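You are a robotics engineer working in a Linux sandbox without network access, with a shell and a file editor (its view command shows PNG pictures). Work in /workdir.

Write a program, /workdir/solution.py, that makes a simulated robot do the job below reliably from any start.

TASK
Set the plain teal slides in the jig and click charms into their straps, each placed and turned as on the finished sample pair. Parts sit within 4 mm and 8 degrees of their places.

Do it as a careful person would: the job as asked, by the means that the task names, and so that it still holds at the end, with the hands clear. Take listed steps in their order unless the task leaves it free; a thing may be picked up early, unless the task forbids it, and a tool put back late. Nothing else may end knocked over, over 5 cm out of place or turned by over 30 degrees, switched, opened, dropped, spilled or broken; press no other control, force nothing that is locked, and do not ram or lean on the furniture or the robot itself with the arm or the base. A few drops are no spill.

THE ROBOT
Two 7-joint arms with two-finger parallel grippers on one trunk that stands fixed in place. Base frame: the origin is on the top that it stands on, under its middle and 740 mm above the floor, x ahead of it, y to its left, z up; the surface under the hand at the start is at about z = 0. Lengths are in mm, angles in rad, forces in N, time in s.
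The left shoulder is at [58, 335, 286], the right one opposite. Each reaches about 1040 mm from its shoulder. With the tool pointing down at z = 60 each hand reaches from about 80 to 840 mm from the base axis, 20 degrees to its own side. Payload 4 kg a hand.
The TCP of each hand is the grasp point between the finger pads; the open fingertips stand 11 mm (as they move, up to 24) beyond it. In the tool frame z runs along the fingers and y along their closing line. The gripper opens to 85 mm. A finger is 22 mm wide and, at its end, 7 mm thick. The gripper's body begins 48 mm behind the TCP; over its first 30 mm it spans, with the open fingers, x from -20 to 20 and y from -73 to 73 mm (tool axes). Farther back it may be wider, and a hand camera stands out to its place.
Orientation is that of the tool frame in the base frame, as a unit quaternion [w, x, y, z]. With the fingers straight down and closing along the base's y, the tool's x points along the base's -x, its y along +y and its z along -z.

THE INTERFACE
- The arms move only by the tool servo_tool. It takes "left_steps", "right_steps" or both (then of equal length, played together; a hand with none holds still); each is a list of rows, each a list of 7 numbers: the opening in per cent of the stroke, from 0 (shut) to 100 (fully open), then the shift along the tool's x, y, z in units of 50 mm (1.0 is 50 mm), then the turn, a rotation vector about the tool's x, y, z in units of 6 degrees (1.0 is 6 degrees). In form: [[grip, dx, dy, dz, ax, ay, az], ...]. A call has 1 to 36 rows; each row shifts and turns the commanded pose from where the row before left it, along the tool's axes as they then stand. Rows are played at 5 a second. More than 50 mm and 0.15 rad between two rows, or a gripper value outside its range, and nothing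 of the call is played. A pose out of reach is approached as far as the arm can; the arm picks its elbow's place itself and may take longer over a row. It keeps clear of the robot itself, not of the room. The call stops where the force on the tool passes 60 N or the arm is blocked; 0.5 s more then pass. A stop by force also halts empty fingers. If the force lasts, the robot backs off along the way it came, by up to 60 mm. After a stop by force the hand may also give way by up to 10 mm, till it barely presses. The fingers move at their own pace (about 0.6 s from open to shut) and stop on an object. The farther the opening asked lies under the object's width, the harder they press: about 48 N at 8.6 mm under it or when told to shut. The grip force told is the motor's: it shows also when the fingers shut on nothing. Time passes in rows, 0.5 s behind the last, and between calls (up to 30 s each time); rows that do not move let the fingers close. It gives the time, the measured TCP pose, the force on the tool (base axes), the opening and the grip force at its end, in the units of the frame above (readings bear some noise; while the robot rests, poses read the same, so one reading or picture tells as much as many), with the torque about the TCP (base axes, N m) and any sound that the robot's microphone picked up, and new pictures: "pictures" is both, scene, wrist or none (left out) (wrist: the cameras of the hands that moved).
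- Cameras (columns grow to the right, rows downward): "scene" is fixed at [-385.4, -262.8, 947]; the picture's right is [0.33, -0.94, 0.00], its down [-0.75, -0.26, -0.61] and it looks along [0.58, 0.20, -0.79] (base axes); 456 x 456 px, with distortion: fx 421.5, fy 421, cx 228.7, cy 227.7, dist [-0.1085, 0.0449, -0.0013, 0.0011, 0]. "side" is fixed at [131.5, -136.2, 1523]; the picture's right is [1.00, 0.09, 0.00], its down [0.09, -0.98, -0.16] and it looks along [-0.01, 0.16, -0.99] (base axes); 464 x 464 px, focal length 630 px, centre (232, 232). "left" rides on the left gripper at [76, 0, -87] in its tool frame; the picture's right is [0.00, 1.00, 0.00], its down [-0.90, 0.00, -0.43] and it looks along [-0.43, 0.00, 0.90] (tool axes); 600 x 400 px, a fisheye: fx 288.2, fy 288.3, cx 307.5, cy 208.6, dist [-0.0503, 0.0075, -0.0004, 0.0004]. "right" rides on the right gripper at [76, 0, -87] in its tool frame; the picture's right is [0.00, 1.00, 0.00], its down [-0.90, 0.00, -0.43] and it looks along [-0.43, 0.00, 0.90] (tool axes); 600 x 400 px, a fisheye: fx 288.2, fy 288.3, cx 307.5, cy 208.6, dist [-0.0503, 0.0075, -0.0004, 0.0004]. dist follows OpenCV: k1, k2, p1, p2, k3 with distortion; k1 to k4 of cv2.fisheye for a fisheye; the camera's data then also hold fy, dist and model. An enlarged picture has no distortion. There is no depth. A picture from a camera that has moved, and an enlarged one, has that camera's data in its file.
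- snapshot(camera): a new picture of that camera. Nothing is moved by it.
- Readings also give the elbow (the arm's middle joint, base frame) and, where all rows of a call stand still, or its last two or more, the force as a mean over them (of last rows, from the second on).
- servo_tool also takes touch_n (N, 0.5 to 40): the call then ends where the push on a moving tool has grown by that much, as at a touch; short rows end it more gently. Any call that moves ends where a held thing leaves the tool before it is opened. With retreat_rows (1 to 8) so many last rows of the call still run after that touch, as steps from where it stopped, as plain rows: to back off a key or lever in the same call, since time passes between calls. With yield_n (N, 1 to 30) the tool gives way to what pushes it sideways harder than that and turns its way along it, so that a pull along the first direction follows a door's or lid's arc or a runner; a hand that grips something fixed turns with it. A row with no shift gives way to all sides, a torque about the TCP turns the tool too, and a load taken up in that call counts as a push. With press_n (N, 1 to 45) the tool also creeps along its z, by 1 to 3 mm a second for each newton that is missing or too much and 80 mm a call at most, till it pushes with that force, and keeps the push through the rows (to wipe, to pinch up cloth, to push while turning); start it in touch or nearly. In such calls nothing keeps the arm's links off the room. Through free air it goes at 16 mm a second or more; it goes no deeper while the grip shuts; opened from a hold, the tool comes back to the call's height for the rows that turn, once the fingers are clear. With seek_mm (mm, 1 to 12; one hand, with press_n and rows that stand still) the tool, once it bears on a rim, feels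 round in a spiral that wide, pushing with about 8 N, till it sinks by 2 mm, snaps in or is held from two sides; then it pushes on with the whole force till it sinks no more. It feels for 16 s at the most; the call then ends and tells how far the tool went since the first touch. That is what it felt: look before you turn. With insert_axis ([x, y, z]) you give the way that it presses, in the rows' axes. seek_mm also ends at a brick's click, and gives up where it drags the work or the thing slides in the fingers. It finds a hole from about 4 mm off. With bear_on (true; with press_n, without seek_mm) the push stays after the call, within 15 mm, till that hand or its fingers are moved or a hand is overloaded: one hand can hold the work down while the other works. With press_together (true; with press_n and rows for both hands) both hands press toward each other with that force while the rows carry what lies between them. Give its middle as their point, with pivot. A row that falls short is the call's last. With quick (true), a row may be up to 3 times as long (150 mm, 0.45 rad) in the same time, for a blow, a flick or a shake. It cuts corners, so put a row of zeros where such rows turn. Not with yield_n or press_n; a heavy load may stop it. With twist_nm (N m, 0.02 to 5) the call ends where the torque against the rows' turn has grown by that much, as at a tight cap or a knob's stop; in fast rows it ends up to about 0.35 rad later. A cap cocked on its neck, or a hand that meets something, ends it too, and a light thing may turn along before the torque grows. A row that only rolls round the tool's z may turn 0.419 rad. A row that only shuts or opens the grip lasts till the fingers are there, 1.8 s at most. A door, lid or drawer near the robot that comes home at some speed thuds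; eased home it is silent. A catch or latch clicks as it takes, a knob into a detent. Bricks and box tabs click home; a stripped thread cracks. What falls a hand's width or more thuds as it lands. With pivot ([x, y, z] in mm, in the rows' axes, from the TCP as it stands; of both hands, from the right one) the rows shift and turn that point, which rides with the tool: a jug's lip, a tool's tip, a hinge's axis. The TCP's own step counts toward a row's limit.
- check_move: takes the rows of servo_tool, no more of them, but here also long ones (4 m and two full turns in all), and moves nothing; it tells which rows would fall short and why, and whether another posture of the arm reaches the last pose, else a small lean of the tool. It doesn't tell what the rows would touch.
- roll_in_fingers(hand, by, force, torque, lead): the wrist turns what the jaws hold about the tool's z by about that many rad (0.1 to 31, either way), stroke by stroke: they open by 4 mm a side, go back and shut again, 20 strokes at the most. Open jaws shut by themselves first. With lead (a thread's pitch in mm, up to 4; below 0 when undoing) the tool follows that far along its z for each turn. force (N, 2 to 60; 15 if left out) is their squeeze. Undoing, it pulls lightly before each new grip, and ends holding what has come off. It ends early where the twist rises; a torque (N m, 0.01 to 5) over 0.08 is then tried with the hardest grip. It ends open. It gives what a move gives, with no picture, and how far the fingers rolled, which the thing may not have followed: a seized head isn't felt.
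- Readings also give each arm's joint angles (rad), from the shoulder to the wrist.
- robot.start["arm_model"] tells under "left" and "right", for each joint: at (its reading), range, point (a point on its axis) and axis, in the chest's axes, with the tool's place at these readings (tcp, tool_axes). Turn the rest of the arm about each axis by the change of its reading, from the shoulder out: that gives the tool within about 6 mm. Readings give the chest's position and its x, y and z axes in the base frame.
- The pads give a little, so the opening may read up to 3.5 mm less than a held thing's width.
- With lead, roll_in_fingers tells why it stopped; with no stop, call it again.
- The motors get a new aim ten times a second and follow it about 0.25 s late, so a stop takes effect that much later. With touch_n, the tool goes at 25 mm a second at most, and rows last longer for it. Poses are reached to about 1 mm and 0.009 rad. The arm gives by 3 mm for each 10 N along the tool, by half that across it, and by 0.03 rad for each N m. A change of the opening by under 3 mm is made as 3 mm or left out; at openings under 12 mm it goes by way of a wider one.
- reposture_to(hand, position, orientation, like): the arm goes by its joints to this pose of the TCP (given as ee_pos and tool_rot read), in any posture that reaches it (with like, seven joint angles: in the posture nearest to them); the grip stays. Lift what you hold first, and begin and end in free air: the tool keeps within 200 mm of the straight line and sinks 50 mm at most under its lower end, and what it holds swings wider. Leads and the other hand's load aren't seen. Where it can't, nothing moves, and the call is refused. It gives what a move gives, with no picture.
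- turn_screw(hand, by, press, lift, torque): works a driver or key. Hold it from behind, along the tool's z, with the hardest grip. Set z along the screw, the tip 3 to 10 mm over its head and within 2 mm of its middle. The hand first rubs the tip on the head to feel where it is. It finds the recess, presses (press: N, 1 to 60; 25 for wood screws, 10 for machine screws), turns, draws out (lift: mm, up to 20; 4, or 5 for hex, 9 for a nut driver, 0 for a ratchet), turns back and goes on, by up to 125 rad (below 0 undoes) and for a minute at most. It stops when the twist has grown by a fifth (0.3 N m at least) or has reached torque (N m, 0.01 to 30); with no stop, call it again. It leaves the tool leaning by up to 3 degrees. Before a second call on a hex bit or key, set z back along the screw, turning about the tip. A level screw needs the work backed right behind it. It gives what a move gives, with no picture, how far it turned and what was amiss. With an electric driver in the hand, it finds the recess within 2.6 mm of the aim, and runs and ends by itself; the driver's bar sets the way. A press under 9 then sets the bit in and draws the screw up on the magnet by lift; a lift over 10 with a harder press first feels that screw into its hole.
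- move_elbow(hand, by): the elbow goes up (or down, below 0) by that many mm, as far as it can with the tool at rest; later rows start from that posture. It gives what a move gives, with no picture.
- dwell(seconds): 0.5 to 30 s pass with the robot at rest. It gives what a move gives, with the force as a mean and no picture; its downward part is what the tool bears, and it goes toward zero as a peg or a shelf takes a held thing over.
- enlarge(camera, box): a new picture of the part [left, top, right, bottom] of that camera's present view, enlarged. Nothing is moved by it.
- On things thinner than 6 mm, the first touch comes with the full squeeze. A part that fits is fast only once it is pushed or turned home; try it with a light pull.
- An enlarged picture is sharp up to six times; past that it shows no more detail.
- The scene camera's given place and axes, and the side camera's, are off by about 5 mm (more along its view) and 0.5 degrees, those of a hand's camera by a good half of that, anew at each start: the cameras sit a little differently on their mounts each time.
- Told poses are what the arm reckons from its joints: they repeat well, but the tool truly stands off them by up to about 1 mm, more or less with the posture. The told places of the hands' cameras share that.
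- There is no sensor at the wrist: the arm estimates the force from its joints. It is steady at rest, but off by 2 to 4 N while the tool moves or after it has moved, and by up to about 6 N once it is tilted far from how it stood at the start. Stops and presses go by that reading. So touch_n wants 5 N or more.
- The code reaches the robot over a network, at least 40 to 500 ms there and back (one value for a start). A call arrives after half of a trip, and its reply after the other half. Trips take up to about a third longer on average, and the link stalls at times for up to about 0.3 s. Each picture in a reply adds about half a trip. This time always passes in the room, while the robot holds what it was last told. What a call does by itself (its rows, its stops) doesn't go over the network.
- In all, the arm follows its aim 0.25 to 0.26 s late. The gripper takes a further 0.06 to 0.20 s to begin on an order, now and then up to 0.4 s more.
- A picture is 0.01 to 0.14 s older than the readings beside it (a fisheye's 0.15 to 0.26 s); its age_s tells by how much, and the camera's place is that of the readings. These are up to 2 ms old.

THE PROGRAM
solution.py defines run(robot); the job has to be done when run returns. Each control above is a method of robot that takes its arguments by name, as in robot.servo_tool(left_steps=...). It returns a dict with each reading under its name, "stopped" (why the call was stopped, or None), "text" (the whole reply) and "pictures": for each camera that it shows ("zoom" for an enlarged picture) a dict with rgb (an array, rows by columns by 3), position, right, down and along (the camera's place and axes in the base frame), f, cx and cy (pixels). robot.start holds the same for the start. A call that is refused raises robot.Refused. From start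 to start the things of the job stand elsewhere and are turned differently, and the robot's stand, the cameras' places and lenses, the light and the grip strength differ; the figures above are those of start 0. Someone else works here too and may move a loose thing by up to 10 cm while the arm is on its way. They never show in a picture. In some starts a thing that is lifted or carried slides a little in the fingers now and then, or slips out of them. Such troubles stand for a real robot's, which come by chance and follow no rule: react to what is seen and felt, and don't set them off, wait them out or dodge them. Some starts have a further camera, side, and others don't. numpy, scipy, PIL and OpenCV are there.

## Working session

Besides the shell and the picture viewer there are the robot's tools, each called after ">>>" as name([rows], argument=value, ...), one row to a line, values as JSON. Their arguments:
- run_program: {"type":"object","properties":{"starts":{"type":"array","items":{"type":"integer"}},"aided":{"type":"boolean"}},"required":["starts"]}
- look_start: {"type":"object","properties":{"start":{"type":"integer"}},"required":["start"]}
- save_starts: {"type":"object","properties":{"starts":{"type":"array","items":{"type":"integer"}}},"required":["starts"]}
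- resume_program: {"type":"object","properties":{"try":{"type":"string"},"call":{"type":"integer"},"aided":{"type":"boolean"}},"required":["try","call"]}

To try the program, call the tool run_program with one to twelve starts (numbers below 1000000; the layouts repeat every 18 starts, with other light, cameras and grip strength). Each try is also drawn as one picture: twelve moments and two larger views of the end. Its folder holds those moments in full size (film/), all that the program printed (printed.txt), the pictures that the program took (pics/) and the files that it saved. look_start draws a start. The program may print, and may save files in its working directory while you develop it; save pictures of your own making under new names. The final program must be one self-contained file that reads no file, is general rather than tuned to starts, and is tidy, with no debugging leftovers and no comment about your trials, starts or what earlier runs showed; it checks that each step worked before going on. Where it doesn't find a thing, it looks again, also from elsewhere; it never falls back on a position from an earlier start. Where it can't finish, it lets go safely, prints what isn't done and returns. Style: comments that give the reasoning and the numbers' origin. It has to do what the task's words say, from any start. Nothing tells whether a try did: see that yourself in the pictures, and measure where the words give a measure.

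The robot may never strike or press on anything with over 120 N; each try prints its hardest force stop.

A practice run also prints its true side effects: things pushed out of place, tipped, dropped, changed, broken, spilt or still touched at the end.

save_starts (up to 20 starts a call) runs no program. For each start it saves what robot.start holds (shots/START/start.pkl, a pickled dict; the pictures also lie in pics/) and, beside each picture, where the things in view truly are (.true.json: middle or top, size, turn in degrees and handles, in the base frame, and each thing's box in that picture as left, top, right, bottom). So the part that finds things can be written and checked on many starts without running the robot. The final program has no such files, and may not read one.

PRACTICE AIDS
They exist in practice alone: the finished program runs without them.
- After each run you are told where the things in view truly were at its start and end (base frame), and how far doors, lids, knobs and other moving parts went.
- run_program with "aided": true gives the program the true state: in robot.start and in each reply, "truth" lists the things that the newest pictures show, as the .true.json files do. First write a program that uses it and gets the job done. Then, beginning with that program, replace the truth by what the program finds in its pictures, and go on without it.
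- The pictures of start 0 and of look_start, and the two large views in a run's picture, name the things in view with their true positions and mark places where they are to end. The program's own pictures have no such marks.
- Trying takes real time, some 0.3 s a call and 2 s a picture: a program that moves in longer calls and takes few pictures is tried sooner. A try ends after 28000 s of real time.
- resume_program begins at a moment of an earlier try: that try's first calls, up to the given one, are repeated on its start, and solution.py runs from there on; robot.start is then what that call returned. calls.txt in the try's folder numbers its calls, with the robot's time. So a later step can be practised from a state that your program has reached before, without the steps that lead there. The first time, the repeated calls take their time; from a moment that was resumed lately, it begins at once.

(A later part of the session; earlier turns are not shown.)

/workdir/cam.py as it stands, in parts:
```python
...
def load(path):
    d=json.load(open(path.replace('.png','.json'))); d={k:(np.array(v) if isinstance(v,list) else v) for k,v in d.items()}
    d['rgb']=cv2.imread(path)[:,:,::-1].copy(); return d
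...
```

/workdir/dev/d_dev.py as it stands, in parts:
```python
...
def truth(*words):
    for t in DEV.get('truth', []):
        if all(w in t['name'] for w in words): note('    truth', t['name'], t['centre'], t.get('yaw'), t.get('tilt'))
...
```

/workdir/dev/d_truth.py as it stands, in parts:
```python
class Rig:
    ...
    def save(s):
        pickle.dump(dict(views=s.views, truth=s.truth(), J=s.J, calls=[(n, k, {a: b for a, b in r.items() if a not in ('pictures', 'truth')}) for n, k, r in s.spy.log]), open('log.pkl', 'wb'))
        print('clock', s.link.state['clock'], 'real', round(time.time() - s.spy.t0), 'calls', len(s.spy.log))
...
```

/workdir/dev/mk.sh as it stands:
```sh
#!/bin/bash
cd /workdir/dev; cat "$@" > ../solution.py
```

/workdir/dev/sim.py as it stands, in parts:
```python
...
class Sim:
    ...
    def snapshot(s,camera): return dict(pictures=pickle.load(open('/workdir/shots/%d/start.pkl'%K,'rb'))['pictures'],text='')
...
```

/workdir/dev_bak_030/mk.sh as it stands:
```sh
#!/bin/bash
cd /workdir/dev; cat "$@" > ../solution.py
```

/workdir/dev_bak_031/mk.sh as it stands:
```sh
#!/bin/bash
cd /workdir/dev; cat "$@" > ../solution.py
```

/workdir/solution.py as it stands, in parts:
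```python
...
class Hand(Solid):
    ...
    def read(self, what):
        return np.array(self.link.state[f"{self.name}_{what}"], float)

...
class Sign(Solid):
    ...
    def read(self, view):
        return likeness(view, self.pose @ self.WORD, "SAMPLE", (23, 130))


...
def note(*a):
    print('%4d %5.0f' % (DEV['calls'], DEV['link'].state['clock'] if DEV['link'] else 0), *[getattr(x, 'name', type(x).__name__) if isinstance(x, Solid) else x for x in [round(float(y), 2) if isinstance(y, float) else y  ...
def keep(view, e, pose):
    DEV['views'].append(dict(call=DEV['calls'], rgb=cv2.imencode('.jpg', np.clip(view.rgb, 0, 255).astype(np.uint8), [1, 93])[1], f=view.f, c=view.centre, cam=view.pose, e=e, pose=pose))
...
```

```bash
cd /workdir && cat dev/d_dev.py dev/d_drop.py dev/sim.py dev/ed.py
```

```text
# ---- dev only
import pickle, time, traceback, os
np.set_printoptions(precision=1, suppress=True, linewidth=200)
LIMIT = 2200
DEV = dict(link=None, n=0, calls=0, t0=time.time(), views=[])
def note(*a):
    print('%4d %5.0f' % (DEV['calls'], DEV['link'].state['clock'] if DEV['link'] else 0), *[getattr(x, 'name', type(x).__name__) if isinstance(x, Solid) else x for x in [round(float(y), 2) if isinstance(y, float) else y for y in a]], flush=True)
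def keep(view, e, pose):
    DEV['views'].append(dict(call=DEV['calls'], rgb=cv2.imencode('.jpg', np.clip(view.rgb, 0, 255).astype(np.uint8), [1, 93])[1], f=view.f, c=view.centre, cam=view.pose, e=e, pose=pose))
_call = Link.call
def call(self, control, **k):
    DEV['link'] = self; DEV['calls'] += 1
    if self.state['clock'] > LIMIT: raise RuntimeError('dev time limit')
    r = _call(self, control, **k)
    if r.get('truth') and control == 'enlarge': DEV['truth'] = r['truth']
    h = [l for l in r['text'].split('\n') if 'heard' in l]
    if r.get('stopped') and 'as was asked' not in str(r['stopped']) or h: note('  >', control, r.get('stopped'), h)
    return r
Link.call = call
_look = Hand.look
def look(self, point, radius):
    v = _look(self, point, radius); keep(v, None, point); return v
Hand.look = look
_inspect = Hand.inspect
def inspect(self, point, radius, distance, others=()):
    try: v = _inspect(self, point, radius, distance, others)
    except Trouble as t: note('inspect failed', self.name, point, round(radius), t); raise
    if radius > 60: note('inspect', self.name, point, round(radius))
    return v
Hand.inspect = inspect
_search_flat = search_flat
def search_flat(edges, view, centre, z):
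    f = _search_flat(edges, view, centre, z); note('flat', pos(f[0][0]), deg(yaw_of(f[0][0])).round(1), [round(float(s), 2) for _, s in f]); return f
def truth(*words):
    for t in DEV.get('truth', []):
        if all(w in t['name'] for w in words): note('    truth', t['name'], t['centre'], t.get('yaw'), t.get('tilt'))
_misfit = Job.misfit
def misfit(self, slide):
    try: return _misfit(self, slide)
    finally: truth('plain', Slide.FEET[slide.side].lower())
Job.misfit = misfit
_confirm = Job.confirm
def confirm(self, hand, thing):
    try: return _confirm(self, hand, thing)
    except Trouble:
        note('    thought', pos(thing.pose)); truth(thing.name.split()[0]); raise
Job.confirm = confirm
_mount_error = mount_error
def mount_error(view, gap):
    r = _mount_error(view, gap); note('calibrate', pos(r[0]), r[1]); return r
_run = run
def run(robot):
    try: _run(robot)
    except Exception: traceback.print_exc(); print(traceback.format_exc())
    finally:
        note('real', round(time.time() - DEV['t0']), 'cpu', round(time.process_time()))
        pickle.dump(DEV['views'], open('views.pkl', 'wb'))


# ---- dev only: forced drops, to exercise the recovery
LIMIT = 3200
DROP = dict(n=0, rng=None, slide=0)
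def let_fall(job, hand, pose, label):
    thing = hand.load
    try: hand.travel(pose @ inv(hand.grasp))
    except NoWay: note('no way to drop', label); return
    note('@@@ DROP', thing, label, pos(pose))
    hand.set_opening(hand.gap + (12 if isinstance(thing, Charm) else 30))
    hand.load = None
    job.link.call('dwell', seconds=1.0)
    raise Trouble('forced drop')
def rng_of(job):
    if DROP['rng'] is None:
        DROP['rng'] = np.random.default_rng(int(abs(job.hands[0].lens['f']) * 1000 + abs(job.hands[0].lens['rgb'].sum())) % 2 ** 31)
    return DROP['rng']
_insert = Job.insert
def insert(self, hand, base, goal):
    rng = rng_of(self)
    if base is not self.rack:
        DROP['n'] += 1
        if DROP['n'] in (3, 6, 9):
            sample = self.samples[base.side].pose
            spots = dict(heel=base.pose @ shift(-75, 0, 0), waist=base.pose @ shift(-35, 15, 0), behind=base.pose @ shift(-18, 0, 0),
                         toe=base.pose @ shift(88, 0, 0), strap=base.pose @ shift(33, 0, 0), gap=self.jig.pose @ shift(-40, 0, 9),
                         gap2=self.jig.pose @ shift(30, 0, 9), outer=base.pose @ shift(-40, 52 * base.side, 0), sample=sample @ shift(-60, 0, 9),
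                         rack=self.rack.pose @ shift(-25, 0, 0))
            label = list(spots)[rng.integers(len(spots))]
            p = pos(spots[label]) + np.r_[rng.normal(size=2) * 3, 0]; p[2] = 100
            let_fall(self, hand, pose_of(from_rotvec(rng.normal(size=3) * 0.12) @ rot(goal), p), label)
    return _insert(self, hand, base, goal)
Job.insert = insert
_pick_up = Job.pick_up
def pick_up(self, hold, thing):
    place = _pick_up(self, hold, thing); rng = rng_of(self)
    if isinstance(thing, Slide) and len(hold.places) > 1:
        DROP['slide'] += 1
        if DROP['slide'] <= 2 and rng.random() < 0.5:
            p = between(place, hold.places[1], rng.uniform(0.55, 0.95))
            let_fall(self, hold.hand, moved(p, (75 - pos(p)[2]) * EZ), 'slide')
    return place
Job.pick_up = pick_up
_look_again = Job.look_again
def look_again(self):
    r = _look_again(self)
    for t in DEV.get('truth', []):
        if ('charm' in t['name'] or 'plain' in t['name']) and 'rack' not in t['name'] and np.hypot(*(np.array(t['centre'][:2]) - r[:2])) < 130 and abs(t['centre'][2] - 70) > 1.5:
            note('    truth', t['name'], t['centre'], t.get('yaw'), t.get('tilt'))
    return r
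Job.look_again = look_again
"""python dev/sim.py layout [seed] [slip]: the job's planning against a kinematic stand-in, with the truth for vision."""
import sys,pickle,time,os,traceback
os.environ['OMP_NUM_THREADS']=os.environ['OPENBLAS_NUM_THREADS']='1'
for p in 'p1_geom p2_parts p3_vision p4_motion p5_things p6_survey p7_plan p8_job'.split():
    exec(compile(open(f'/workdir/dev/{p}.py').read(),f'/workdir/dev/{p}.py','exec'))
from scipy.spatial import ConvexHull
np.set_printoptions(precision=2,suppress=True,linewidth=200)
TRUTH=pickle.load(open('/workdir/data/truth.pkl','rb'))
QUIET=False
def note(*a):
    if not QUIET: print('%4d %5.0f'%(SIM.calls,SIM.clock),*[getattr(x,'name',type(x).__name__) if isinstance(x,Solid) else x for x in [round(float(y),2) if isinstance(y,float) else y for y in a]],flush=True)
def keep(*a): pass
@lru_cache(None)
def rests(name):
    sh=SHAPES[name]; P=np.vstack([sh.skin]+[at_height(sh.rim,z) for z in(0,HEAD)]); h=ConvexHull(P); com=np.r_[sh.rim.mean(0),3.9]; out=[]
    for eq,tri in zip(h.equations,h.simplices):
        n=eq[:3]; foot=com-n*(n@com+eq[3]); A=np.vstack([P[tri].T,np.ones(3)]); w=np.linalg.lstsq(A,np.r_[foot,1],rcond=None)[0]
        if w.min()>-0.02 and not any(n@m>0.995 for m,_ in out): out.append((n,-eq[3]))
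    return out
def rest_pose(name,xy,rng,tilt=None,yaw=None,mid=None):
    R_=rests(name); sh=SHAPES[name]; opts=[]
    for n,d in R_:
        R=turn(np.cross(n,-EZ)+1e-9*EX,np.arccos(np.clip(-n[2],-1,1)))
        c=rng.random()*(60 if tilt is None else 1)+(d*4 if tilt is None else abs(deg(np.arccos(np.clip(R[2,2],-1,1)))-tilt)+3*abs(d+R[2,2]*0.85-mid))
        opts.append((c,R,d))
    _,R,d=min(opts,key=lambda o:o[0])
    a=rng.uniform(0,6.28) if yaw is None or np.hypot(R[0,0],R[1,0])<0.3 else rad(yaw)-np.arctan2(R[1,0],R[0,0])
    return pose_of(turn(EZ,a)@R,(*xy,d))
class Sim:
    class Refused(Exception): pass
    def __init__(s,k,seed=0,slip=0):
        s.start=pickle.load(open(f'/workdir/shots/{k}/start.pkl','rb')); s.rng=np.random.default_rng(seed); s.slip=slip; st=s.start
        chest=pose_of(Rotation.from_matrix(np.transpose(st["chest axes"])).as_matrix(),st["chest position"])
        s.arm={h:Arm(st['arm_model'][h],chest) for h in('left','right')}
        for h in s.arm: s.arm[h].low,s.arm[h].high=np.transpose(st['arm_model'][h]['range'])
        pass; s.q={h:np.array(st[f'{h}_joint angles']) for h in s.arm}
        s.aim={h:s.tool(h) for h in s.arm}; s.gap={h:85. for h in s.arm}; s.width={h:0 for h in s.arm}; s.clock=0; s.calls=0; s.t={}
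        T=TRUTH[k]; by=lambda w:[t for t in T if w in t['name']]
        J=(np.array(by('charm rack')[0]['centre'])-(5,-205,7)) if by('charm rack') else np.array(by('finished left')[0]['centre'])-(265,53,38) if by('finished left') else np.array(by('sample sign')[0]['centre'])-(274,-220,46)
        s.J=J; P=pose_of(p=J); s.things={'jig':[Jig(P)],'rack':[Rack(P@shift(5,-205,0))],'sign':[Sign(P@flat_pose(270,-220,0,0))],'slide':[]}
        s.things['rack'][0].taken=norm(Rack.HOLES[:,None,:2]-[(50,25),(100,-25)]).min(1)<1
        for side,w in((1,'left'),(-1,'right')):
            t=by(f'plain teal {w}')[0]; a=Slide(flat_pose(*t['centre'][:2],0,rad(t['yaw']+90)),side); pass
            b=Slide(P@shift(265,53*side,0),side); b.finished=True; s.things['slide']+=[a,b]
        for n in SHAPES:
            s.things[n]=[]
            for t in by(n):
                for i in range(200):
                    p=rest_pose(n,t['centre'][:2],s.rng,t['tilt'] if i<100 else None,t['yaw'] if seed==0 and i==0 else None,t['centre'][2])
                    if t['tilt']<8 and t['centre'][2]>12: p=moved(p,EZ*(14-p[2,3]))
                    if t['tilt']<8 or min(b.distance_to(carry(p,SHAPES[n].skin)).min() for b in(s.things['jig'][0],s.things['rack'][0]))>-1.5: break
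                s.things[n].append(Charm(SHAPES[n],p))
        s.start.update(s.reply())
    def tool(s,h): return s.arm[h].forward(s.q[h][None])[0][0]
    def reply(s,text='',stopped=None):
        s.calls+=1; r=dict(text=text,stopped=stopped,clock=s.clock)
        if s.clock>4000: raise RuntimeError('time')
        for h in s.arm:
            T=s.tool(h); r.update({f'{h}_ee_pos':pos(T),f'{h}_tool_rot':np.roll(Rotation.from_matrix(rot(T)).as_quat(),1),f'{h}_joint angles':s.q[h].copy(),f'{h}_finger_gap':s.gap[h],f'{h}_force':np.zeros(3),f'{h}_gripper_force':48*(s.width[h]>0)})
        return r
    def spend(s,what,t): s.clock+=t; s.t[what]=s.t.get(what,0)+t
    def snapshot(s,camera): return dict(pictures=pickle.load(open('/workdir/shots/%d/start.pkl'%K,'rb'))['pictures'],text='')
    def check_move(s,**k): s.spend('check',.3); return s.reply()
    def servo_tool(s,touch_n=None,press_n=None,**k):
        (h,rows),=[(n[:-6],np.array(v)) for n,v in k.items() if n.endswith('_steps')]; a=s.arm[h]; s.spend('servo',.8)
        assert len(rows)<=36 and norm(rows[:,1:4]).max()<=1.0001 and rad(6)*norm(rows[:,4:]).max()<=0.1501,rows
        hand=next(x for x in JOB.hands if x.name==h)
        for r in rows:
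            s.aim[h]=s.aim[h]@pose_of(from_rotvec(rad(6)*r[4:]),50*r[1:4]); q=s.q[h]
            for _ in range(3): q=np.clip(a.settle(q[None],s.aim[h][None],2)[0][0],a.low,a.high)
            s.spend('servo',max(.2,np.abs(q-s.q[h]).max()/1.0)); s.q[h]=q
            if r[0]*.85>s.width[h]+1: s.width[h]=0
            s.gap[h]=max(r[0]*.85,s.width[h])
            if hand.load and s.width[h] and norm(r[1:4])>.3 and s.rng.random()<s.slip:
                hand.load.drop=pos(s.aim[h]).copy(); s.width[h]=0; s.gap[h]=r[0]*.85; s.aim[h]=s.tool(h); note('SLIP')
                return s.reply(stopped=f'stopped in row 3 ({h} hand): the held thing left the tool')
        if norm(pos(s.tool(h))-pos(s.aim[h]))>3: s.aim[h]=s.tool(h); note('SIM: fell short',h,s.q[h])
        return s.reply('heard: snap' if press_n and press_n>25 else '')
    def move_elbow(s,hand,by):
        a,q,T=s.arm[hand],s.q[hand],s.tool(hand)[None]; z=lambda q:a.joints(q[None])[0,1,2]; z0=z(q)
        for _ in range(300):
            _,ax,pt=a.forward(q[None]); Jm=np.concatenate([np.cross(ax,pos(T)[:,None]-pt)/300,ax],2)[0]; n=np.linalg.svd(Jm.T)[2][-1]*.03
            c=[a.settle((q+sg*n)[None],T,2)[0][0] for sg in(1,-1)]; c=max(c,key=lambda c:z(c)*np.sign(by))
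            if (z(c)-z(q))*np.sign(by)<0.01 or abs(z(c)-z0)>abs(by) or np.minimum(c-a.low,a.high-c).min()<0.02: break
            q=c
        s.spend('elbow',1+np.abs(q-s.q[hand]).max()/.4); s.q[hand]=q; return s.reply()
    def reposture_to(s,hand,position,orientation,like):
        T=pose_of(Rotation.from_quat(np.roll(orientation,-1)).as_matrix(),position); q=s.arm[hand].settle(np.array([like]),T[None],8)[0][0]
        s.spend('reposture',1+np.abs(q-s.q[hand]).max()/.33); s.q[hand]=q; s.aim[hand]=T; return s.reply()
# ---- truth for vision
class Blind:
    def __init__(s,eye,point,radius): s.eye,s.point,s.radius=eye,point,radius
    def hsv(s,P):
        ok=(norm(P-s.point)<s.radius)&~((P[...,1]<SIM.J[1]-440)&(P[...,0]>SIM.J[0]-130)); return 0*ok,0*ok,1.*ok
Hand.look=lambda self,point,radius:(SIM.spend('look',.4),Blind(pos(self.pose@self.mount),point,radius))[1]
Hand.calibrate=lambda self:True
def _find(self,name,confirm,near):
    c=[t for t in SIM.things[name] if t not in self.room.solids]
    if not c: raise Missing(name)
    t=min(c,key=lambda t:norm(pos(t.pose)-near))
    if name in SHAPES: self.look(pos(t.pose),32,225,2)
    else:
        r=max(140,norm(np.array(CUES[name].size))/2+25); self.look(pos(t.pose),r,2.2*r)
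    if name in('jig','rack'): self.bases.append(t)
    return self.room.add(t)
Survey.find=_find
def _read(self,sample):
    self.look(carry(sample.pose,HOLES).mean(0),46,200,2); names={1:'flower fish heart star',-1:'fish heart star flower'}[sample.side].split()
    for n,h in zip(names,HOLES): self.room.add(Charm(SHAPES[n],sample.pose@flat_pose(*(h+MAT*EZ),-np.pi/2)))
    return [(SHAPES[n],flat_pose(*h,-np.pi/2)) for n,h in zip(names,HOLES)]
Survey.read_sample=_read
Job.refit=lambda self,*a,**k:True
Job.find_tilt=lambda *a:None
Job.check=lambda self,side:(self.survey.look(carry(self.slides[side].pose,HOLES).mean(0),46,200,2),[])[1]
def fit_pose(edges,views,pose,*a,**k): return pose,1.0
_take=Job.take
def take(self,hold,thing,*a,**k):
    so=hold.hand.set_opening
    def set_opening(o):
        if o<hold.width-1: SIM.width[hold.hand.name]=hold.width if thing in self.charms else 48
        so(o)
    hold.hand.set_opening=set_opening
    try: return _take(self,hold,thing,*a,**k)
    finally: del hold.hand.set_opening
Job.take=take
_forget=Job.forget
def forget(self,thing):
    held=thing in self.charms; _forget(self,thing); T=thing.pose
    if held and (hasattr(thing,'drop') or T[2,3]<40):
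        for i in range(100):
            p=rest_pose(thing.shape.name,T[:2,3]+SIM.rng.normal(size=2)*(3+i/2+10*hasattr(thing,'drop')),SIM.rng); sk=carry(p,thing.skin)
            if self.room.distance(sk,self.hands).min()>0: break
            if hasattr(thing,'drop') and self.room.distance(sk,(*self.hands,self.rack)).min()>0 and self.rack.distance_to(sk).max()<0.1: p=moved(p,14*EZ); break
        thing.pose=p
    elif not held and T[2,3]>12: thing.pose=flat_pose(*T[:2,3],0,yaw_of(T))
    thing.__dict__.pop('drop',0)
Job.forget=forget
_init=Job.__init__
def init(self,robot):
    global JOB; JOB=self; _init(self,robot)
Job.__init__=init
_leg=Hand.leg
def leg(self,goal):
    r=_leg(self,goal)
    if r is None:
        posture=self.arm.posture(goal[None],self.q[4]/2)[0][0]
        SIM.fails=getattr(SIM,'fails',0)+1
        print('NOWAY',self.name,'q',self.q,'to',posture,pos(self.aim).round(),pos(goal).round(),'clear',self.clearance(np.array([self.aim,goal])),self.arm_clearance(np.array([self.q,posture])))
        for path in islice(self.routes(goal,posture),8):
            qs=self.arm.follow(self.q,path); n=len(self.foresee(path)); why='limit'
            if n<len(qs)-1:
                b=self.arm.links(qs[n+1][None])[0]; d=[((s.distance_to(b[:,:3],200.)-b[:,3]).min().round(),type(s).__name__,pos(getattr(s,'pose',np.eye(4))).round()) for s in self.room.solids if s not in(self,*self.stand,self.load)]
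                why=min(d,key=lambda x:x[0]),self.arm_clearance(qs[n+1][None])
            print('    ',n,len(path),round(pos(path)[:,2].max()),qs[n],why)
        if SIM.fails>int(os.environ.get('MAXFAIL',12)): raise RuntimeError('too many')
    return r
Hand.leg=leg
_travel=Hand.travel
def travel(self,goal):
    try: return _travel(self,goal)
    except Trouble as t:
        if "can't reach" in str(t): q,sl=self.arm.posture(goal[None]); print('SIM unreachable',self.name,pos(goal),goal[:3,2],q[0],sl,self.arm_clearance(q),[h.parked for h in JOB.hands])
        raise
Hand.travel=travel
def play(k,seed=0,slip=0):
    global SIM,K; K=k; SIM=Sim(k,seed,slip); t=time.process_time()
    try: run(SIM)
    except Exception: traceback.print_exc(file=sys.stdout)
    print(f'#### layout {k} seed {seed}: clock {SIM.clock:.0f} calls {SIM.calls} cpu {time.process_time()-t:.0f}',{a:round(b) for a,b in SIM.t.items()},flush=True)
if __name__=='__main__':
    play(int(sys.argv[1]),int(sys.argv[2]) if len(sys.argv)>2 else 0,float(sys.argv[3]) if len(sys.argv)>3 else 0)
def sub(path,old,new,count=1):
    path='/workdir/dev/'+path; s=open(path).read(); assert old in s,(path,old[:60]); open(path,'w').write(s.replace(old,new,count))
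def cut(path,a,b,new):
    path='/workdir/dev/'+path; s=open(path).read(); i=s.index(a); j=len(s) if b is None else s.index(b,i); open(path,'w').write(s[:i]+new+s[j:])
```

```bash
cd /workdir && cp -r dev dev_bak_033 && cat > dev/final.py <<'E'
"""Builds the clean solution.py: the parts without their note()/keep() lines."""
import ast,sys
parts='p0_doc p1_geom p2_parts p3_vision p4_motion p5_things p6_survey p7_plan p8_job'.split()
src=''.join(open(f'/workdir/dev/{p}.py').read() for p in parts)
drop=set()
for n in ast.walk(ast.parse(src)):
    if isinstance(n,ast.Expr) and isinstance(n.value,ast.Call) and getattr(n.value.func,'id','') in('note','keep'):
        drop|=set(range(n.lineno-1,n.end_lineno))
out='\n'.join(l for i,l in enumerate(src.split('\n')) if i not in drop)
ast.parse(out)
open(sys.argv[1] if len(sys.argv)>1 else '/workdir/solution.py','w').write(out)
print(len(out.split('\n')),'lines; long:',[(i+1,len(l)) for i,l in enumerate(out.split('\n')) if len(l)>120])
E
cat > dev/p0_doc.py <<'E'
"""Sets the plain slides in the jig and clicks charms into their straps as on the sample pair.

1. The hand cameras are calibrated on their own finger pads.  They then find the jig, the slides,
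   the rack, the sign and the loose charms, and read from the sample which charm goes where.
2. Each plain slide is lifted into its pocket; a look has to find it in the middle.
3. Each charm is taken by its head, stood in its hole and pressed with the shut fingertips until
   it is heard to snap.  One that lies on its face or side is taken by the peg and handed over, or
   is turned by way of the rack.
4. At the end the slides' places and their charms are compared with the sample once more.

Every step is checked by a picture, the fingers' gap, a touch or a sound.  After a mishap the
hands are emptied, the thing is looked for again, and the step is planned anew.
"""

E
python dev/final.py /tmp/clean.py; python -m pyflakes /tmp/clean.py 2>&1 | head; grep -h calibrate runs/033_*/printed.txt | head -40; cat runs/033_start61/calls.txt | sed -n 360,375p | cut -c1-200; grep -n -B12 -A6 ' 369 ' runs/033_start61/printed.txt | cut -c1-220
```

```text
2257 lines; long: [(2118, 129)]
python3.13: No module named pyflakes
   7     8 calibrate [-2.3  1.6 -5.9] 1.0
   8     8 calibrate [-3.2  1.4  4.2] 0.99
   8     8 calibrate [-0.1  0.3 -3.5] 1.0
   9     8 calibrate [ 0.2  0.3 -1.2] 0.99
   8     9 calibrate [-0.2  0.3  2.4] 1.0
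   9     9 calibrate [-1.9  0.8 -5.7] 0.99
   7     8 calibrate [ 2.  -0.7 -0.2] 1.0
   8     8 calibrate [0.9 4.1 2.7] 1.0
   7     7 calibrate [ 0.9  1.8 -2.1] 1.0
   8     7 calibrate [-2.3  3.3 -8.9] 1.0
   7    11 calibrate [-2.2  3.3  3.2] 1.0
   8    11 calibrate [ 1.2  1.5 -2.8] 1.0
   7     8 calibrate [ 2.4  1.8 -7.1] 1.0
   8     8 calibrate [-1.4  3.8  8.8] 0.97
   7     7 calibrate [ 1.6 -2.3 -2.8] 1.0
   8     7 calibrate [ 0.3 -1.3 -0.2] 1.0
   7     8 calibrate [-0.7  0.3 -2.3] 1.0
   8     8 calibrate [1.1 1.7 1.9] 0.99
   7     8 calibrate [ 2.9  0.7 -4.7] 1.0
   8     8 calibrate [0.8 2.  2.9] 1.0
   8     9 calibrate [ 1.1  0.1 -4.6] 1.0
   9     9 calibrate [ 2.   3.3 -1.6] 1.0
   6    11 calibrate [ 1.   3.4 -3.3] 1.0
   7    11 calibrate [-2.4 -1.9  0.6] 1.0
360 602.4 s servo_tool
361 603.5 s move_elbow
362 603.7 s enlarge
363 608.1 s check_move
364 613.5 s servo_tool
365 613.7 s enlarge
366 615.0 s check_move
367 619.8 s servo_tool
368 620.2 s check_move
369 621.8 s servo_tool
370 622.1 s check_move
371 625.1 s servo_tool
372 625.3 s enlarge
373 625.8 s check_move
374 630.2 s servo_tool
375 630.4 s enlarge
77- 190   309 ===== the heart charm on the left slide
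78- 190   309 plan: relocate
79- 190   309 take heart charm right 0.83 lean 0.0 width 22.7
80- 194   315 refit heart charm [ 0.4 -0.  -0.1] [-0.3 -0.3  0.1] 0.88 171 [0 0]
81- 197   320 shut 0.51 21.2 41.9
82- 207   335 inspect right [ 469.9 -149.9    0. ] 170
83- 207   335     truth star charm [359.0, -112.0, 9.0] 50.0 0
84- 207   335     truth heart charm [470.0, -150.0, 7.0] 24.0 90
85- 213   340 charm heart [ 472. -150.   10.] 0.85 [ 470.5 -150.     7.9] [ 0.4 -0.9 -0. ]
86- 213   340 plan: handover to left slide
87- 213   340 take heart charm left 0.88 lean 0.0 width 6.0
88- 220   363 refit heart charm [-1.9  1.1  0.4] [-0.2  0.5  0.3] 0.88 199 [0 0]
89: 223   369 shut 0.41 6.0 40.0
90- 227   375 take heart charm right 1.81 lean 45.0 width 20.5
91- 231   381 refit heart charm [ 1.7 -1.3 -0.3] [ 0.8  1.  -0. ] 0.91 159 [1.4 2.4]
92- 234   387 shut 0.38 19.2 41.5
93- 243   404 refit heart charm [ 0.4 -0.2  0.1] [-0.4  0.3 -0.5] 0.92 100 [0 0]
94- 244   404 refit left slide [-0.8 -1.1  0. ] [0.  0.  0.2] 0.99 73 [0 0]
95- 246   408 insert short 0.82 [ 0.7 -0.3  3.2] [0. 0. 0.]
--
117- 310   512 charm flower [540.  94.  12.] 0.0
118- 313   522 inspect left [400 600   0] 200
119- 316   525 inspect left [690 600   0] 200
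120- 322   535 inspect right [ 400 -300    0] 200
121- 329   546 charm flower [ 320. -362.   12.] 0.0
122- 334   556 inspect left [400 300   0] 200
123- 340   569 charm flower [ 226. -362.   12.] 0.0
124- 343   577 inspect left [400   0   0] 200
125- 349   584 charm flower [538.  88.  12.] 0.0
126- 352   590 inspect left [690 300   0] 200
127- 362   604 charm flower [ 540. -482.   12.] 0.0
128- 365   614 inspect right [110 300   0] 200
129: 369   622   > servo_tool stopped in row 5 (right hand): the force on the tool passed its limit at 60 N (the readings are from after the stop); the commanded pose is now the measured one []
130- 375   630 charm flower [ 538. -448.   12.] 0.0
131- 375   630 plan: handover to right slide
132- 375   630 take flower charm right 0.2 lean 45.0 width 6.0
133- 382   654 refit flower charm [ 1.3  0.1 -1.3] [-0.1  0.2  0.2] 0.93 187 [0 0]
134- 385   659 shut 0.71 6.0 39.9
135- 389   669 take flower charm left 1.72 lean 67.0 width 21.3
```

```bash
cd /workdir && ls runs/033_start61 runs/033_start61/film | head -40; sed -n 100,131p runs/033_start61/printed.txt | cut -c1-200; python - <<'E'
import pickle,numpy as np
np.set_printoptions(precision=2,suppress=True)
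V=pickle.load(open('runs/033_start61/views.pkl','rb'))
for v in V:
    if 355<v['call']<378: print(v['call'],v['cam'][:3,3],v['cam'][:3,2],v['pose'] if v['e'] is None else '')
import json
T=json.load(open('shots/7/pics/000_scene.true.json')) if False else None
T=pickle.load(open('data/truth.pkl','rb'))[61%18]
for t in T: print(t['name'],t['centre'],t.get('size'))
E
```

```text
runs/033_start61:
calls.txt
film
film.png
pics
printed.txt
solution.py
views.pkl

runs/033_start61/film:
00_0s.png
01_59s.png
02_98s.png
03_162s.png
04_234s.png
05_369s.png
06_511s.png
07_751s.png
08_883s.png
09_1092s.png
10_1277s.png
11_1557s.png
 255   421 ===== the flower charm on the right slide
 255   421 plan: direct to right slide
 255   421 take flower charm right 1.71 lean 0.0 width 21.3
 259   435 refit flower charm [ 0.4 -0.1  0.1] [0.4 0.2 0. ] 0.91 185 [0 0]
 262   440 shut 1.03 21.2 42.0
 266   446 @@@ DROP flower charm toe [405.5 195.5 100. ]
Setback: forced drop.
 276   463 inspect left [405.1 195.8   0. ] 170
 276   463     truth plain teal right-foot slide [311.0, 192.0, 39.0] -90.0 0
 276   463     truth flower charm [366.0, 172.0, 35.0] -156.0 179
 280   470 inspect left [400 300   0] 200
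 284   474 inspect left [400   0   0] 200
 287   478 inspect left [690 300   0] 200
 291   484 inspect left [110 300   0] 200
 294   488 inspect left [690   0   0] 200
 300   495 charm flower [620. 124.  12.] 0.0
 304   506 inspect left [110   0   0] 200
 310   512 charm flower [540.  94.  12.] 0.0
 313   522 inspect left [400 600   0] 200
 316   525 inspect left [690 600   0] 200
 322   535 inspect right [ 400 -300    0] 200
 329   546 charm flower [ 320. -362.   12.] 0.0
 334   556 inspect left [400 300   0] 200
 340   569 charm flower [ 226. -362.   12.] 0.0
 343   577 inspect left [400   0   0] 200
 349   584 charm flower [538.  88.  12.] 0.0
 352   590 inspect left [690 300   0] 200
 362   604 charm flower [ 540. -482.   12.] 0.0
 365   614 inspect right [110 300   0] 200
 369   622   > servo_tool stopped in row 5 (right hand): the force on the tool passed its limit at 60 N (the readings are from after the stop); the commanded pose is now the measured one []
 375   630 charm flower [ 538. -448.   12.] 0.0
 375   630 plan: handover to right slide
358 [ 543.53 -412.06  223.84] [-0.23  0.03 -0.97] [ 540. -482.   12.]
362 [ 693.93 -383.42  249.96] [-0.38 -0.44 -0.81] [ 540. -482.   12.]
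365 [ 79.72 105.49 402.21] [-0.05  0.55 -0.83] [110 300   0]
372 [ 597.34 -399.77  220.99] [-0.5   0.11 -0.86] [ 538. -448.   12.]
375 [ 540.54 -299.61  178.97] [-0.15 -0.89 -0.44] [ 538. -448.   12.]
plain teal left-foot slide [189.0, 668.0, 30.0] [85.0, 214.0, 60.0]
plain teal right-foot slide [249.0, 434.0, 30.0] [85.0, 214.0, 60.0]
star charm [130.0, 237.0, 9.0] [24.0, 22.0, 17.0]
heart charm [88.0, 188.0, 8.0] [23.0, 21.0, 17.0]
fish charm [20.0, 162.0, 7.0] [23.0, 14.0, 17.0]
flower charm [121.0, 13.0, 9.0] [21.0, 23.0, 17.0]
flower charm [147.0, 220.0, 9.0] [21.0, 23.0, 17.0]
star charm [359.0, -112.0, 9.0] [24.0, 22.0, 17.0]
heart charm [445.0, 126.0, 7.0] [23.0, 21.0, 17.0]
fish charm [348.0, -66.0, 7.0] [23.0, 14.0, 17.0]
leaf charm [365.0, 65.0, 15.0] [14.0, 23.0, 17.0]
cloud charm [415.0, 14.0, 15.0] [23.0, 15.0, 17.0]
charm rack [315.0, 40.0, 7.0] [110.0, 256.0, 14.0]
sample sign [584.0, 25.0, 46.0] [160.0, 83.0, 92.0]
finished right-foot sample [575.0, 192.0, 38.0] [85.0, 214.0, 69.0]
left-foot massage sole [315.0, -245.0, 15.0] [92.0, 243.0, 29.0]
```

```bash
cd /workdir
cat > dev/x14.py <<'E'


def run(robot):
    np.set_printoptions(precision=2, suppress=True, linewidth=200)
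    for k, v in robot.start.items():
        if k not in ('pictures', 'arm_model'): print(k, v)
    for cam in ('scene', 'side', 'right', 'left'):
        try: robot.snapshot(camera=cam)
        except Exception as e: print(e)
E
dev/mk.sh p1_geom.py x14.py
```

```text
(no output)
```

>>> resume_program(try="033_start61", call=369, aided=true)

```text
start 61: the program ran to its end; ended at 623 s after 4 calls; force stops 1, the hardest at 60 N; side effects: none; picture: runs/034_start61/film.png
truly, at the start (base frame, mm): plain teal left-foot slide middle [189.0, 668.0, 30.0], turned -38.0 degrees; plain teal right-foot slide middle [249.0, 434.0, 30.0], turned -104.0 degrees; star charm middle [130.0, 237.0, 9.0], turned 58.0 degrees; heart charm middle [88.0, 188.0, 8.0], turned -161.0 degrees; fish charm middle [20.0, 162.0, 7.0], turned -16.0 degrees; flower charm middle [121.0, 13.0, 9.0], turned 63.0 degrees; flower charm middle [147.0, 220.0, 9.0], turned 57.0 degrees; star charm middle [359.0, -112.0, 9.0], turned 50.0 degrees; heart charm middle [445.0, 126.0, 7.0], turned 68.0 degrees; fish charm middle [348.0, -66.0, 7.0], turned -109.0 degrees; cloud charm middle [415.0, 14.0, 15.0], turned -150.0 degrees; leaf charm middle [365.0, 65.0, 15.0], turned -75.0 degrees; charm rack middle [315.0, 40.0, 7.0], turned -90.0 degrees; sample sign middle [584.0, 25.0, 46.0], turned -90.0 degrees; left-foot massage sole middle [315.0, -245.0, 15.0], turned -92.0 degrees; finished right-foot sample middle [575.0, 192.0, 38.0], turned -90.0 degrees
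truly, at the end (base frame, mm): plain teal left-foot slide middle [310.0, 297.0, 39.0], turned -90.0 degrees; plain teal right-foot slide middle [311.0, 192.0, 39.0], turned -90.0 degrees; star charm middle [130.0, 237.0, 9.0], turned 58.0 degrees; heart charm middle [325.0, 207.0, 70.0], turned -89.0 degrees; fish charm middle [20.0, 162.0, 7.0], turned -16.0 degrees; flower charm middle [147.0, 220.0, 9.0], turned 57.0 degrees; star charm middle [359.0, -112.0, 9.0], turned 50.0 degrees; heart charm middle [359.0, 282.0, 70.0], turned -90.0 degrees; fish charm middle [348.0, -66.0, 7.0], turned -109.0 degrees; sandal strap middle [485.0, -320.0, 35.0], turned -95.0 degrees; large red knob middle [372.0, -361.0, 12.0], turned -90.0 degrees; small white knob middle [324.0, -361.0, 11.0], turned -90.0 degrees; left-foot massage sole middle [315.0, -245.0, 15.0], turned -92.0 degrees; left knob tray middle [300.0, -385.0, 4.0], turned -90.0 degrees; ribbed green knob middle [276.0, -361.0, 11.0], turned -90.0 degrees; small white knob middle [228.0, -361.0, 11.0], turned -90.0 degrees
0, 1.0, 0.0], [-0.0001, 0.0, 1.0]]
stops so far 1, the hardest at 60 N
stopped in row 5 (right hand) the force on the tool passed its limit at 60 N (the readings are from after the stop); the commanded pose is now the measured one
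truth [{'name': 'plain teal left-foot slide', 'centre': [310.0, 297.0, 39.0], 'size': [85.0, 214.0, 60.0], 'yaw': -90.0, 'tilt': 0, 'foot_top_z': [9.0, 69.0]}, {'name': 'plain teal right-foot slide', 'centre': [311.0, 192.0, 39.0], 'size': [85.0, 214.0, 60.0], 'yaw': -90.0, 'tilt': 0, 'foot_top_z': [9.0, 69.0]}, {'name': 'star charm', 'centre': [130.0, 237.0, 9.0], 'size': [24.0, 22.0, 17.0], 'yaw': 58.0, 'tilt': 0, 'foot_top_z': [0.0, 17.0]}, {'name': 'heart charm', 'centre': [325.0, 207.0, 70.0], 'size': [23.0, 21.0, 17.0], 'yaw': -89.0, 'tilt': 0, 'foot_top_z': [61.0, 78.0]}, {'name': 'fish charm', 'centre': [20.0, 162.0, 7.0], 'size': [23.0, 14.0, 17.0], 'yaw': -16.0, 'tilt': 90, 'foot_top_z': [0.0, 14.0]}, {'name': 'flower charm', 'centre': [366.0, 172.0, 35.0], 'size': [21.0, 23.0, 17.0], 'yaw': -156.0, 'tilt': 179, 'foot_top_z': [26.0, 43.0]}, {'name': 'flower charm', 'centre': [147.0, 220.0, 9.0], 'size': [21.0, 23.0, 17.0], 'yaw': 57.0, 'tilt': 180, 'foot_top_z': [0.0, 17.0]}, {'name': 'star charm', 'centre': [359.0, -112.0, 9.0], 'size': [24.0, 22.0, 17.0], 'yaw': 50.0, 'tilt': 0, 'foot_top_z': [0.0, 17.0]}, {'name': 'heart charm', 'centre': [359.0, 282.0, 70.0], 'size': [23.0, 21.0, 17.0], 'yaw': -90.0, 'tilt': 0, 'foot_top_z': [61.0, 78.0]}, {'name': 'fish charm', 'centre': [348.0, -66.0, 7.0], 'size': [23.0, 14.0, 17.0], 'yaw': -109.0, 'tilt': 90, 'foot_top_z': [-1.0, 15.0]}, {'name': 'sandal strap', 'centre': [485.0, -320.0, 35.0], 'size': [79.0, 52.0, 69.0], 'yaw': -95.0, 'tilt': 0, 'foot_top_z': [0.0, 69.0]}, {'name': 'large red knob', 'centre': [372.0, -361.0, 12.0], 'size': [24.0, 24.0, 16.0], 'yaw': -90.0, 'tilt': 0, 'foot_top_z': [4.0, 20.0]}, {'name': 'small white knob', 'centre': [324.0, -361.0, 11.0], 'size': [16.0, 16.0, 14.0], 'yaw': -90.0, 'tilt':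 0, 'foot_top_z': [4.0, 18.0]}, {'name': 'left-foot massage sole', 'centre': [315.0, -245.0, 15.0], 'size': [92.0, 243.0, 29.0], 'yaw': -92.0, 'tilt': 0, 'foot_top_z': [0.0, 29.0]}, {'name': 'left knob tray', 'centre': [300.0, -385.0, 4.0], 'size': [125.0, 220.0, 8.0], 'yaw': -90.0, 'tilt': 0, 'foot_top_z': [0.0, 8.0]}, {'name': 'ribbed green knob', 'centre': [276.0, -361.0, 11.0], 'size': [20.0, 20.0, 15.0], 'yaw': -90.0, 'tilt': 0, 'foot_top_z': [4.0, 19.0]}]
```

```bash
cd /workdir && head -30 runs/034_start61/printed.txt | cut -c1-300; ls runs/034_start61/pics | tail
```

```text
stopped stopped in row 5 (right hand): the force on the tool passed its limit at 60 N (the readings are from after the stop); the commanded pose is now the measured one
text clock: 621.8
left_ee_pos: [546.2, 328.0, 627.9]
left_tool_rot: [-0.118, 0.851, -0.466, 0.214]
left_force: [-1.3, -1.4, -1.2]
left_ft_torque: [0.27, -0.36, 0.27]
left_finger_gap: 85.2
left_gripper_force: 0.1
left_joint angles: [0.188, 0.246, 0.349, 0.614, -0.147, 1.801, 1.061]
left_elbow: [164.0, 316.0, 693.0]
right_ee_pos: [576.9, -357.9, 136.9]
right_tool_rot: [-0.102, -0.474, 0.864, -0.135]
right_force: [-2.6, 2.6, 1.6]
right_ft_torque: [-0.19, -0.11, -0.09]
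right_finger_gap: 85.5
right_gripper_force: 0.0
right_joint angles: [0.389, 0.738, 0.44, 1.459, 0.051, 1.059, -2.21]
right_elbow: [325.9, -227.2, 594.9]
right joints allow a turn about the tool's z of: [1.745, -5.934]
chest position: [-0.0, -0.0, 285.8]
chest axes: [[1.0, 0.0, 0.0001], [0.0, 1.0, 0.0], [-0.0001, 0.0, 1.0]]
stops so far: 1, the hardest at 60 N
stopped in row 5 (right hand): the force on the tool passed its limit at 60 N (the readings are from after the stop); the commanded pose is now the measured one
clock 621.8
left_ee_pos [546.2, 328.0, 627.9]
left_tool_rot [-0.118, 0.851, -0.466, 0.214]
left_force [-1.3, -1.4, -1.2]
left_ft_torque [0.27, -0.36, 0.27]
left_finger_gap 85.2
left_gripper_force 0.1
416_scene.json
416_scene.png
417_side.json
417_side.png
418_right.json
418_right.png
419_left.json
419_left.png
```

```bash
cd /workdir && python - <<'E'
from PIL import Image
ims=[Image.open(f'runs/034_start61/pics/{n}.png').convert('RGB') for n in('416_scene','417_side','418_right')]
ims=[i.resize((i.width*3//2,i.height*3//2)) for i in ims]
W=Image.new('RGB',(ims[0].width+ims[1].width,ims[0].height+ims[2].height+20))
W.paste(ims[0],(0,0));W.paste(ims[1],(ims[0].width,0));W.paste(ims[2],(0,ims[0].height+15));W.save('/tmp/a.png')
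E
```

```text
(no output)
```

View /tmp/a.png

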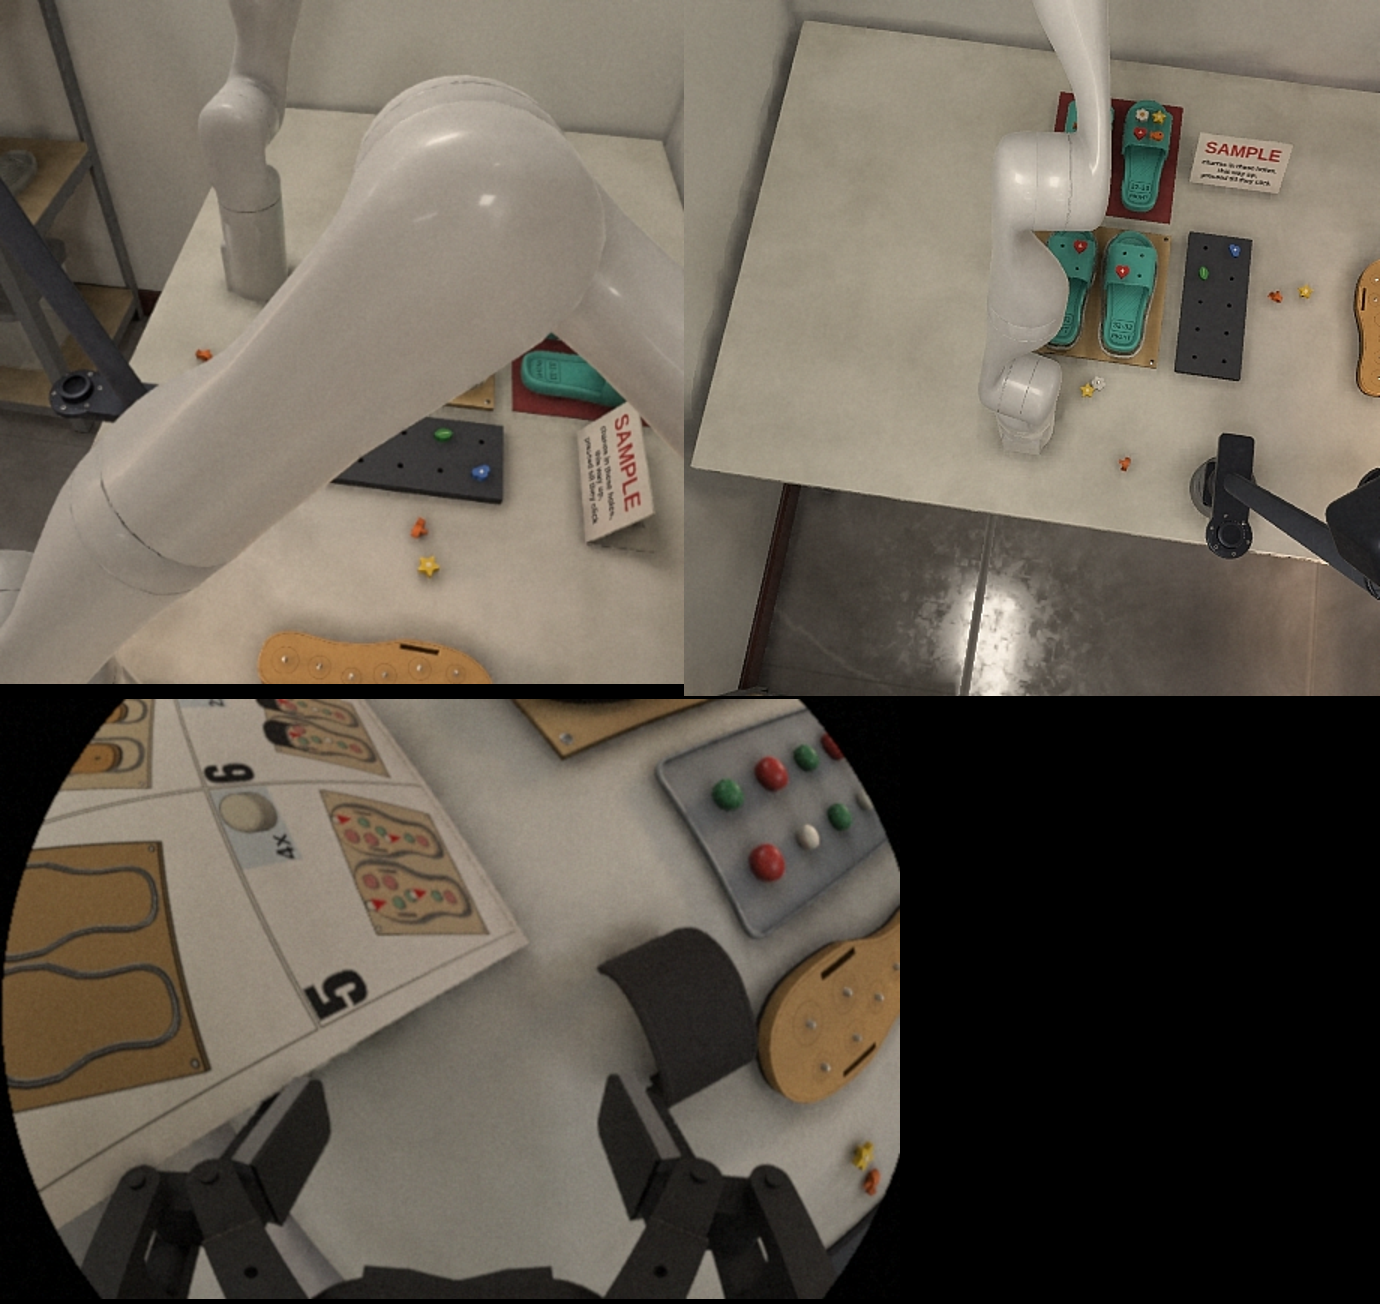

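```bash
cd /workdir && python - <<'E'
import pickle,glob,json,numpy as np
T=pickle.load(open('data/truth.pkl','rb'))
names={}
for k in range(18):
    t=T[k]; by=lambda w:[a for a in t if w in a['name']]
    J=(np.array(by('charm rack')[0]['centre'])-(5,-205,7)) if by('charm rack') else np.array(by('finished left')[0]['centre'])-(265,53,38) if by('finished left') else np.array(by('sample sign')[0]['centre'])-(274,-220,46)
    ch=[np.array(a['centre']) for a in t if a['name'].split()[0] in('heart','star','fish','flower')]
    sl=[np.array(a['centre']) for a in t if 'plain' in a['name']]
    c=np.array(ch)-J; print(k,J[:2],'charms rel x',c[:,0].min(),c[:,0].max(),'y',c[:,1].min(),c[:,1].max(),'far',np.hypot(c[:,0],c[:,1]).max().round(),'slides',(np.array(sl)-J)[:,:2].tolist())
    for a in t:
        if not any(w in a['name'] for w in('charm','plain','finished')): names.setdefault(a['name'],[]).append((np.round(np.array(a['centre'])-J).tolist(),a['size']))
for n,v in names.items(): print(n,len(v),v[:3])
E
grep -oh "[a-z -]*card[a-z -]* middle[^;]*" runs/*/printed.txt | sort | uniq -c | head
```

```text
0 [310.  45.] charms rel x -244.0 147.0 y -333.0 -97.0 far 362.0 slides [[77.0, 413.0], [-76.0, 177.0]]
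1 [310. 245.] charms rel x -286.0 193.0 y -356.0 66.0 far 362.0 slides [[140.0, 355.0], [2.0, 192.0]]
2 [310. 145.] charms rel x -226.0 119.0 y -356.0 -15.0 far 357.0 slides [[-93.0, 380.0], [-51.0, 183.0]]
3 [310.  45.] charms rel x -223.0 165.0 y -300.0 -41.0 far 345.0 slides [[35.0, 431.0], [15.0, 166.0]]
4 [310.  45.] charms rel x -273.0 202.0 y -345.0 159.0 far 346.0 slides [[150.0, 366.0], [32.0, 204.0]]
5 [ 260. -105.] charms rel x -154.0 183.0 y -358.0 -30.0 far 365.0 slides [[102.0, 392.0], [-86.0, 175.0]]
6 [260.  -5.] charms rel x -237.0 182.0 y -341.0 -99.0 far 341.0 slides [[110.0, 366.0], [-35.0, 202.0]]
7 [310. 245.] charms rel x -290.0 135.0 y -357.0 -8.0 far 360.0 slides [[-121.0, 423.0], [-61.0, 189.0]]
8 [310.  45.] charms rel x -208.0 199.0 y -327.0 -30.0 far 333.0 slides [[112.0, 405.0], [-38.0, 238.0]]
9 [310.  45.] charms rel x -203.0 188.0 y -344.0 -30.0 far 351.0 slides [[-37.0, 397.0], [-39.0, 193.0]]
10 [310. -55.] charms rel x -243.0 194.0 y -300.0 29.0 far 317.0 slides [[111.0, 367.0], [-87.0, 216.0]]
11 [310. -55.] charms rel x -209.0 173.0 y -308.0 7.0 far 335.0 slides [[12.0, 393.0], [57.0, 216.0]]
12 [ 260. -155.] charms rel x -245.0 194.0 y -324.0 33.0 far 377.0 slides [[36.0, 328.0], [24.0, 194.0]]
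13 [260.  -5.] charms rel x -209.0 177.0 y -330.0 59.0 far 331.0 slides [[-18.0, 390.0], [-38.0, 219.0]]
14 [310. -55.] charms rel x -241.0 194.0 y -305.0 -9.0 far 327.0 slides [[-52.0, 405.0], [-61.0, 190.0]]
15 [260.  -5.] charms rel x -254.0 184.0 y -329.0 63.0 far 330.0 slides [[62.0, 402.0], [-55.0, 218.0]]
16 [310. -55.] charms rel x -255.0 177.0 y -353.0 157.0 far 355.0 slides [[51.0, 354.0], [-39.0, 187.0]]
17 [310.  -5.] charms rel x -172.0 183.0 y -342.0 -29.0 far 355.0 slides [[-3.0, 417.0], [24.0, 206.0]]
sample sign 18 [([274.0, -220.0, 46.0], [160.0, 83.0, 92.0]), ([274.0, -220.0, 46.0], [160.0, 83.0, 92.0]), ([274.0, -220.0, 46.0], [160.0, 83.0, 92.0])]
sandal strap 6 [([175.0, -565.0, 35.0], [79.0, 52.0, 69.0]), ([175.0, -565.0, 35.0], [79.0, 52.0, 69.0]), ([175.0, -565.0, 35.0], [79.0, 52.0, 69.0])]
left-foot massage sole 7 [([5.0, -490.0, 15.0], [92.0, 243.0, 29.0]), ([5.0, -490.0, 15.0], [92.0, 243.0, 29.0]), ([5.0, -490.0, 15.0], [92.0, 243.0, 29.0])]
large red knob 1 [([62.0, -606.0, 12.0], [24.0, 24.0, 16.0])]
```

```bash
cd /workdir && python - <<'E'
from PIL import Image
ks=(1,2,7,4)
import os
ims=[Image.open(f'shots/{k}/pics/'+[f for f in sorted(os.listdir(f'shots/{k}/pics')) if f.endswith('scene.png')][0]).convert('RGB') for k in ks]
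W=Image.new('RGB',(456*3,456*3))
for i,m in enumerate(ims): W.paste(m.resize((684,684)),((i%2)*684,(i//2)*684))
W.save('/tmp/a.png')
E
ls runs/033_start61/pics | sed -n 380,420p | tr '\n' ' '
```

```text
902_zoom.png 905_zoom.json 905_zoom.png 908_zoom.json 908_zoom.png 911_zoom.json 911_zoom.png 914_zoom.json 914_zoom.png 917_zoom.json 917_zoom.png 920_zoom.json 920_zoom.png 923_zoom.json 923_zoom.png 927_zoom.json 927_zoom.png 930_zoom.json 930_zoom.png 933_zoom.json 933_zoom.png 939_zoom.json 939_zoom.png 950_zoom.json 950_zoom.png 955_zoom.json 955_zoom.png 958_zoom.json 958_zoom.png 961_zoom.json 961_zoom.png 964_zoom.json 964_zoom.png 967_zoom.json 967_zoom.png 
```

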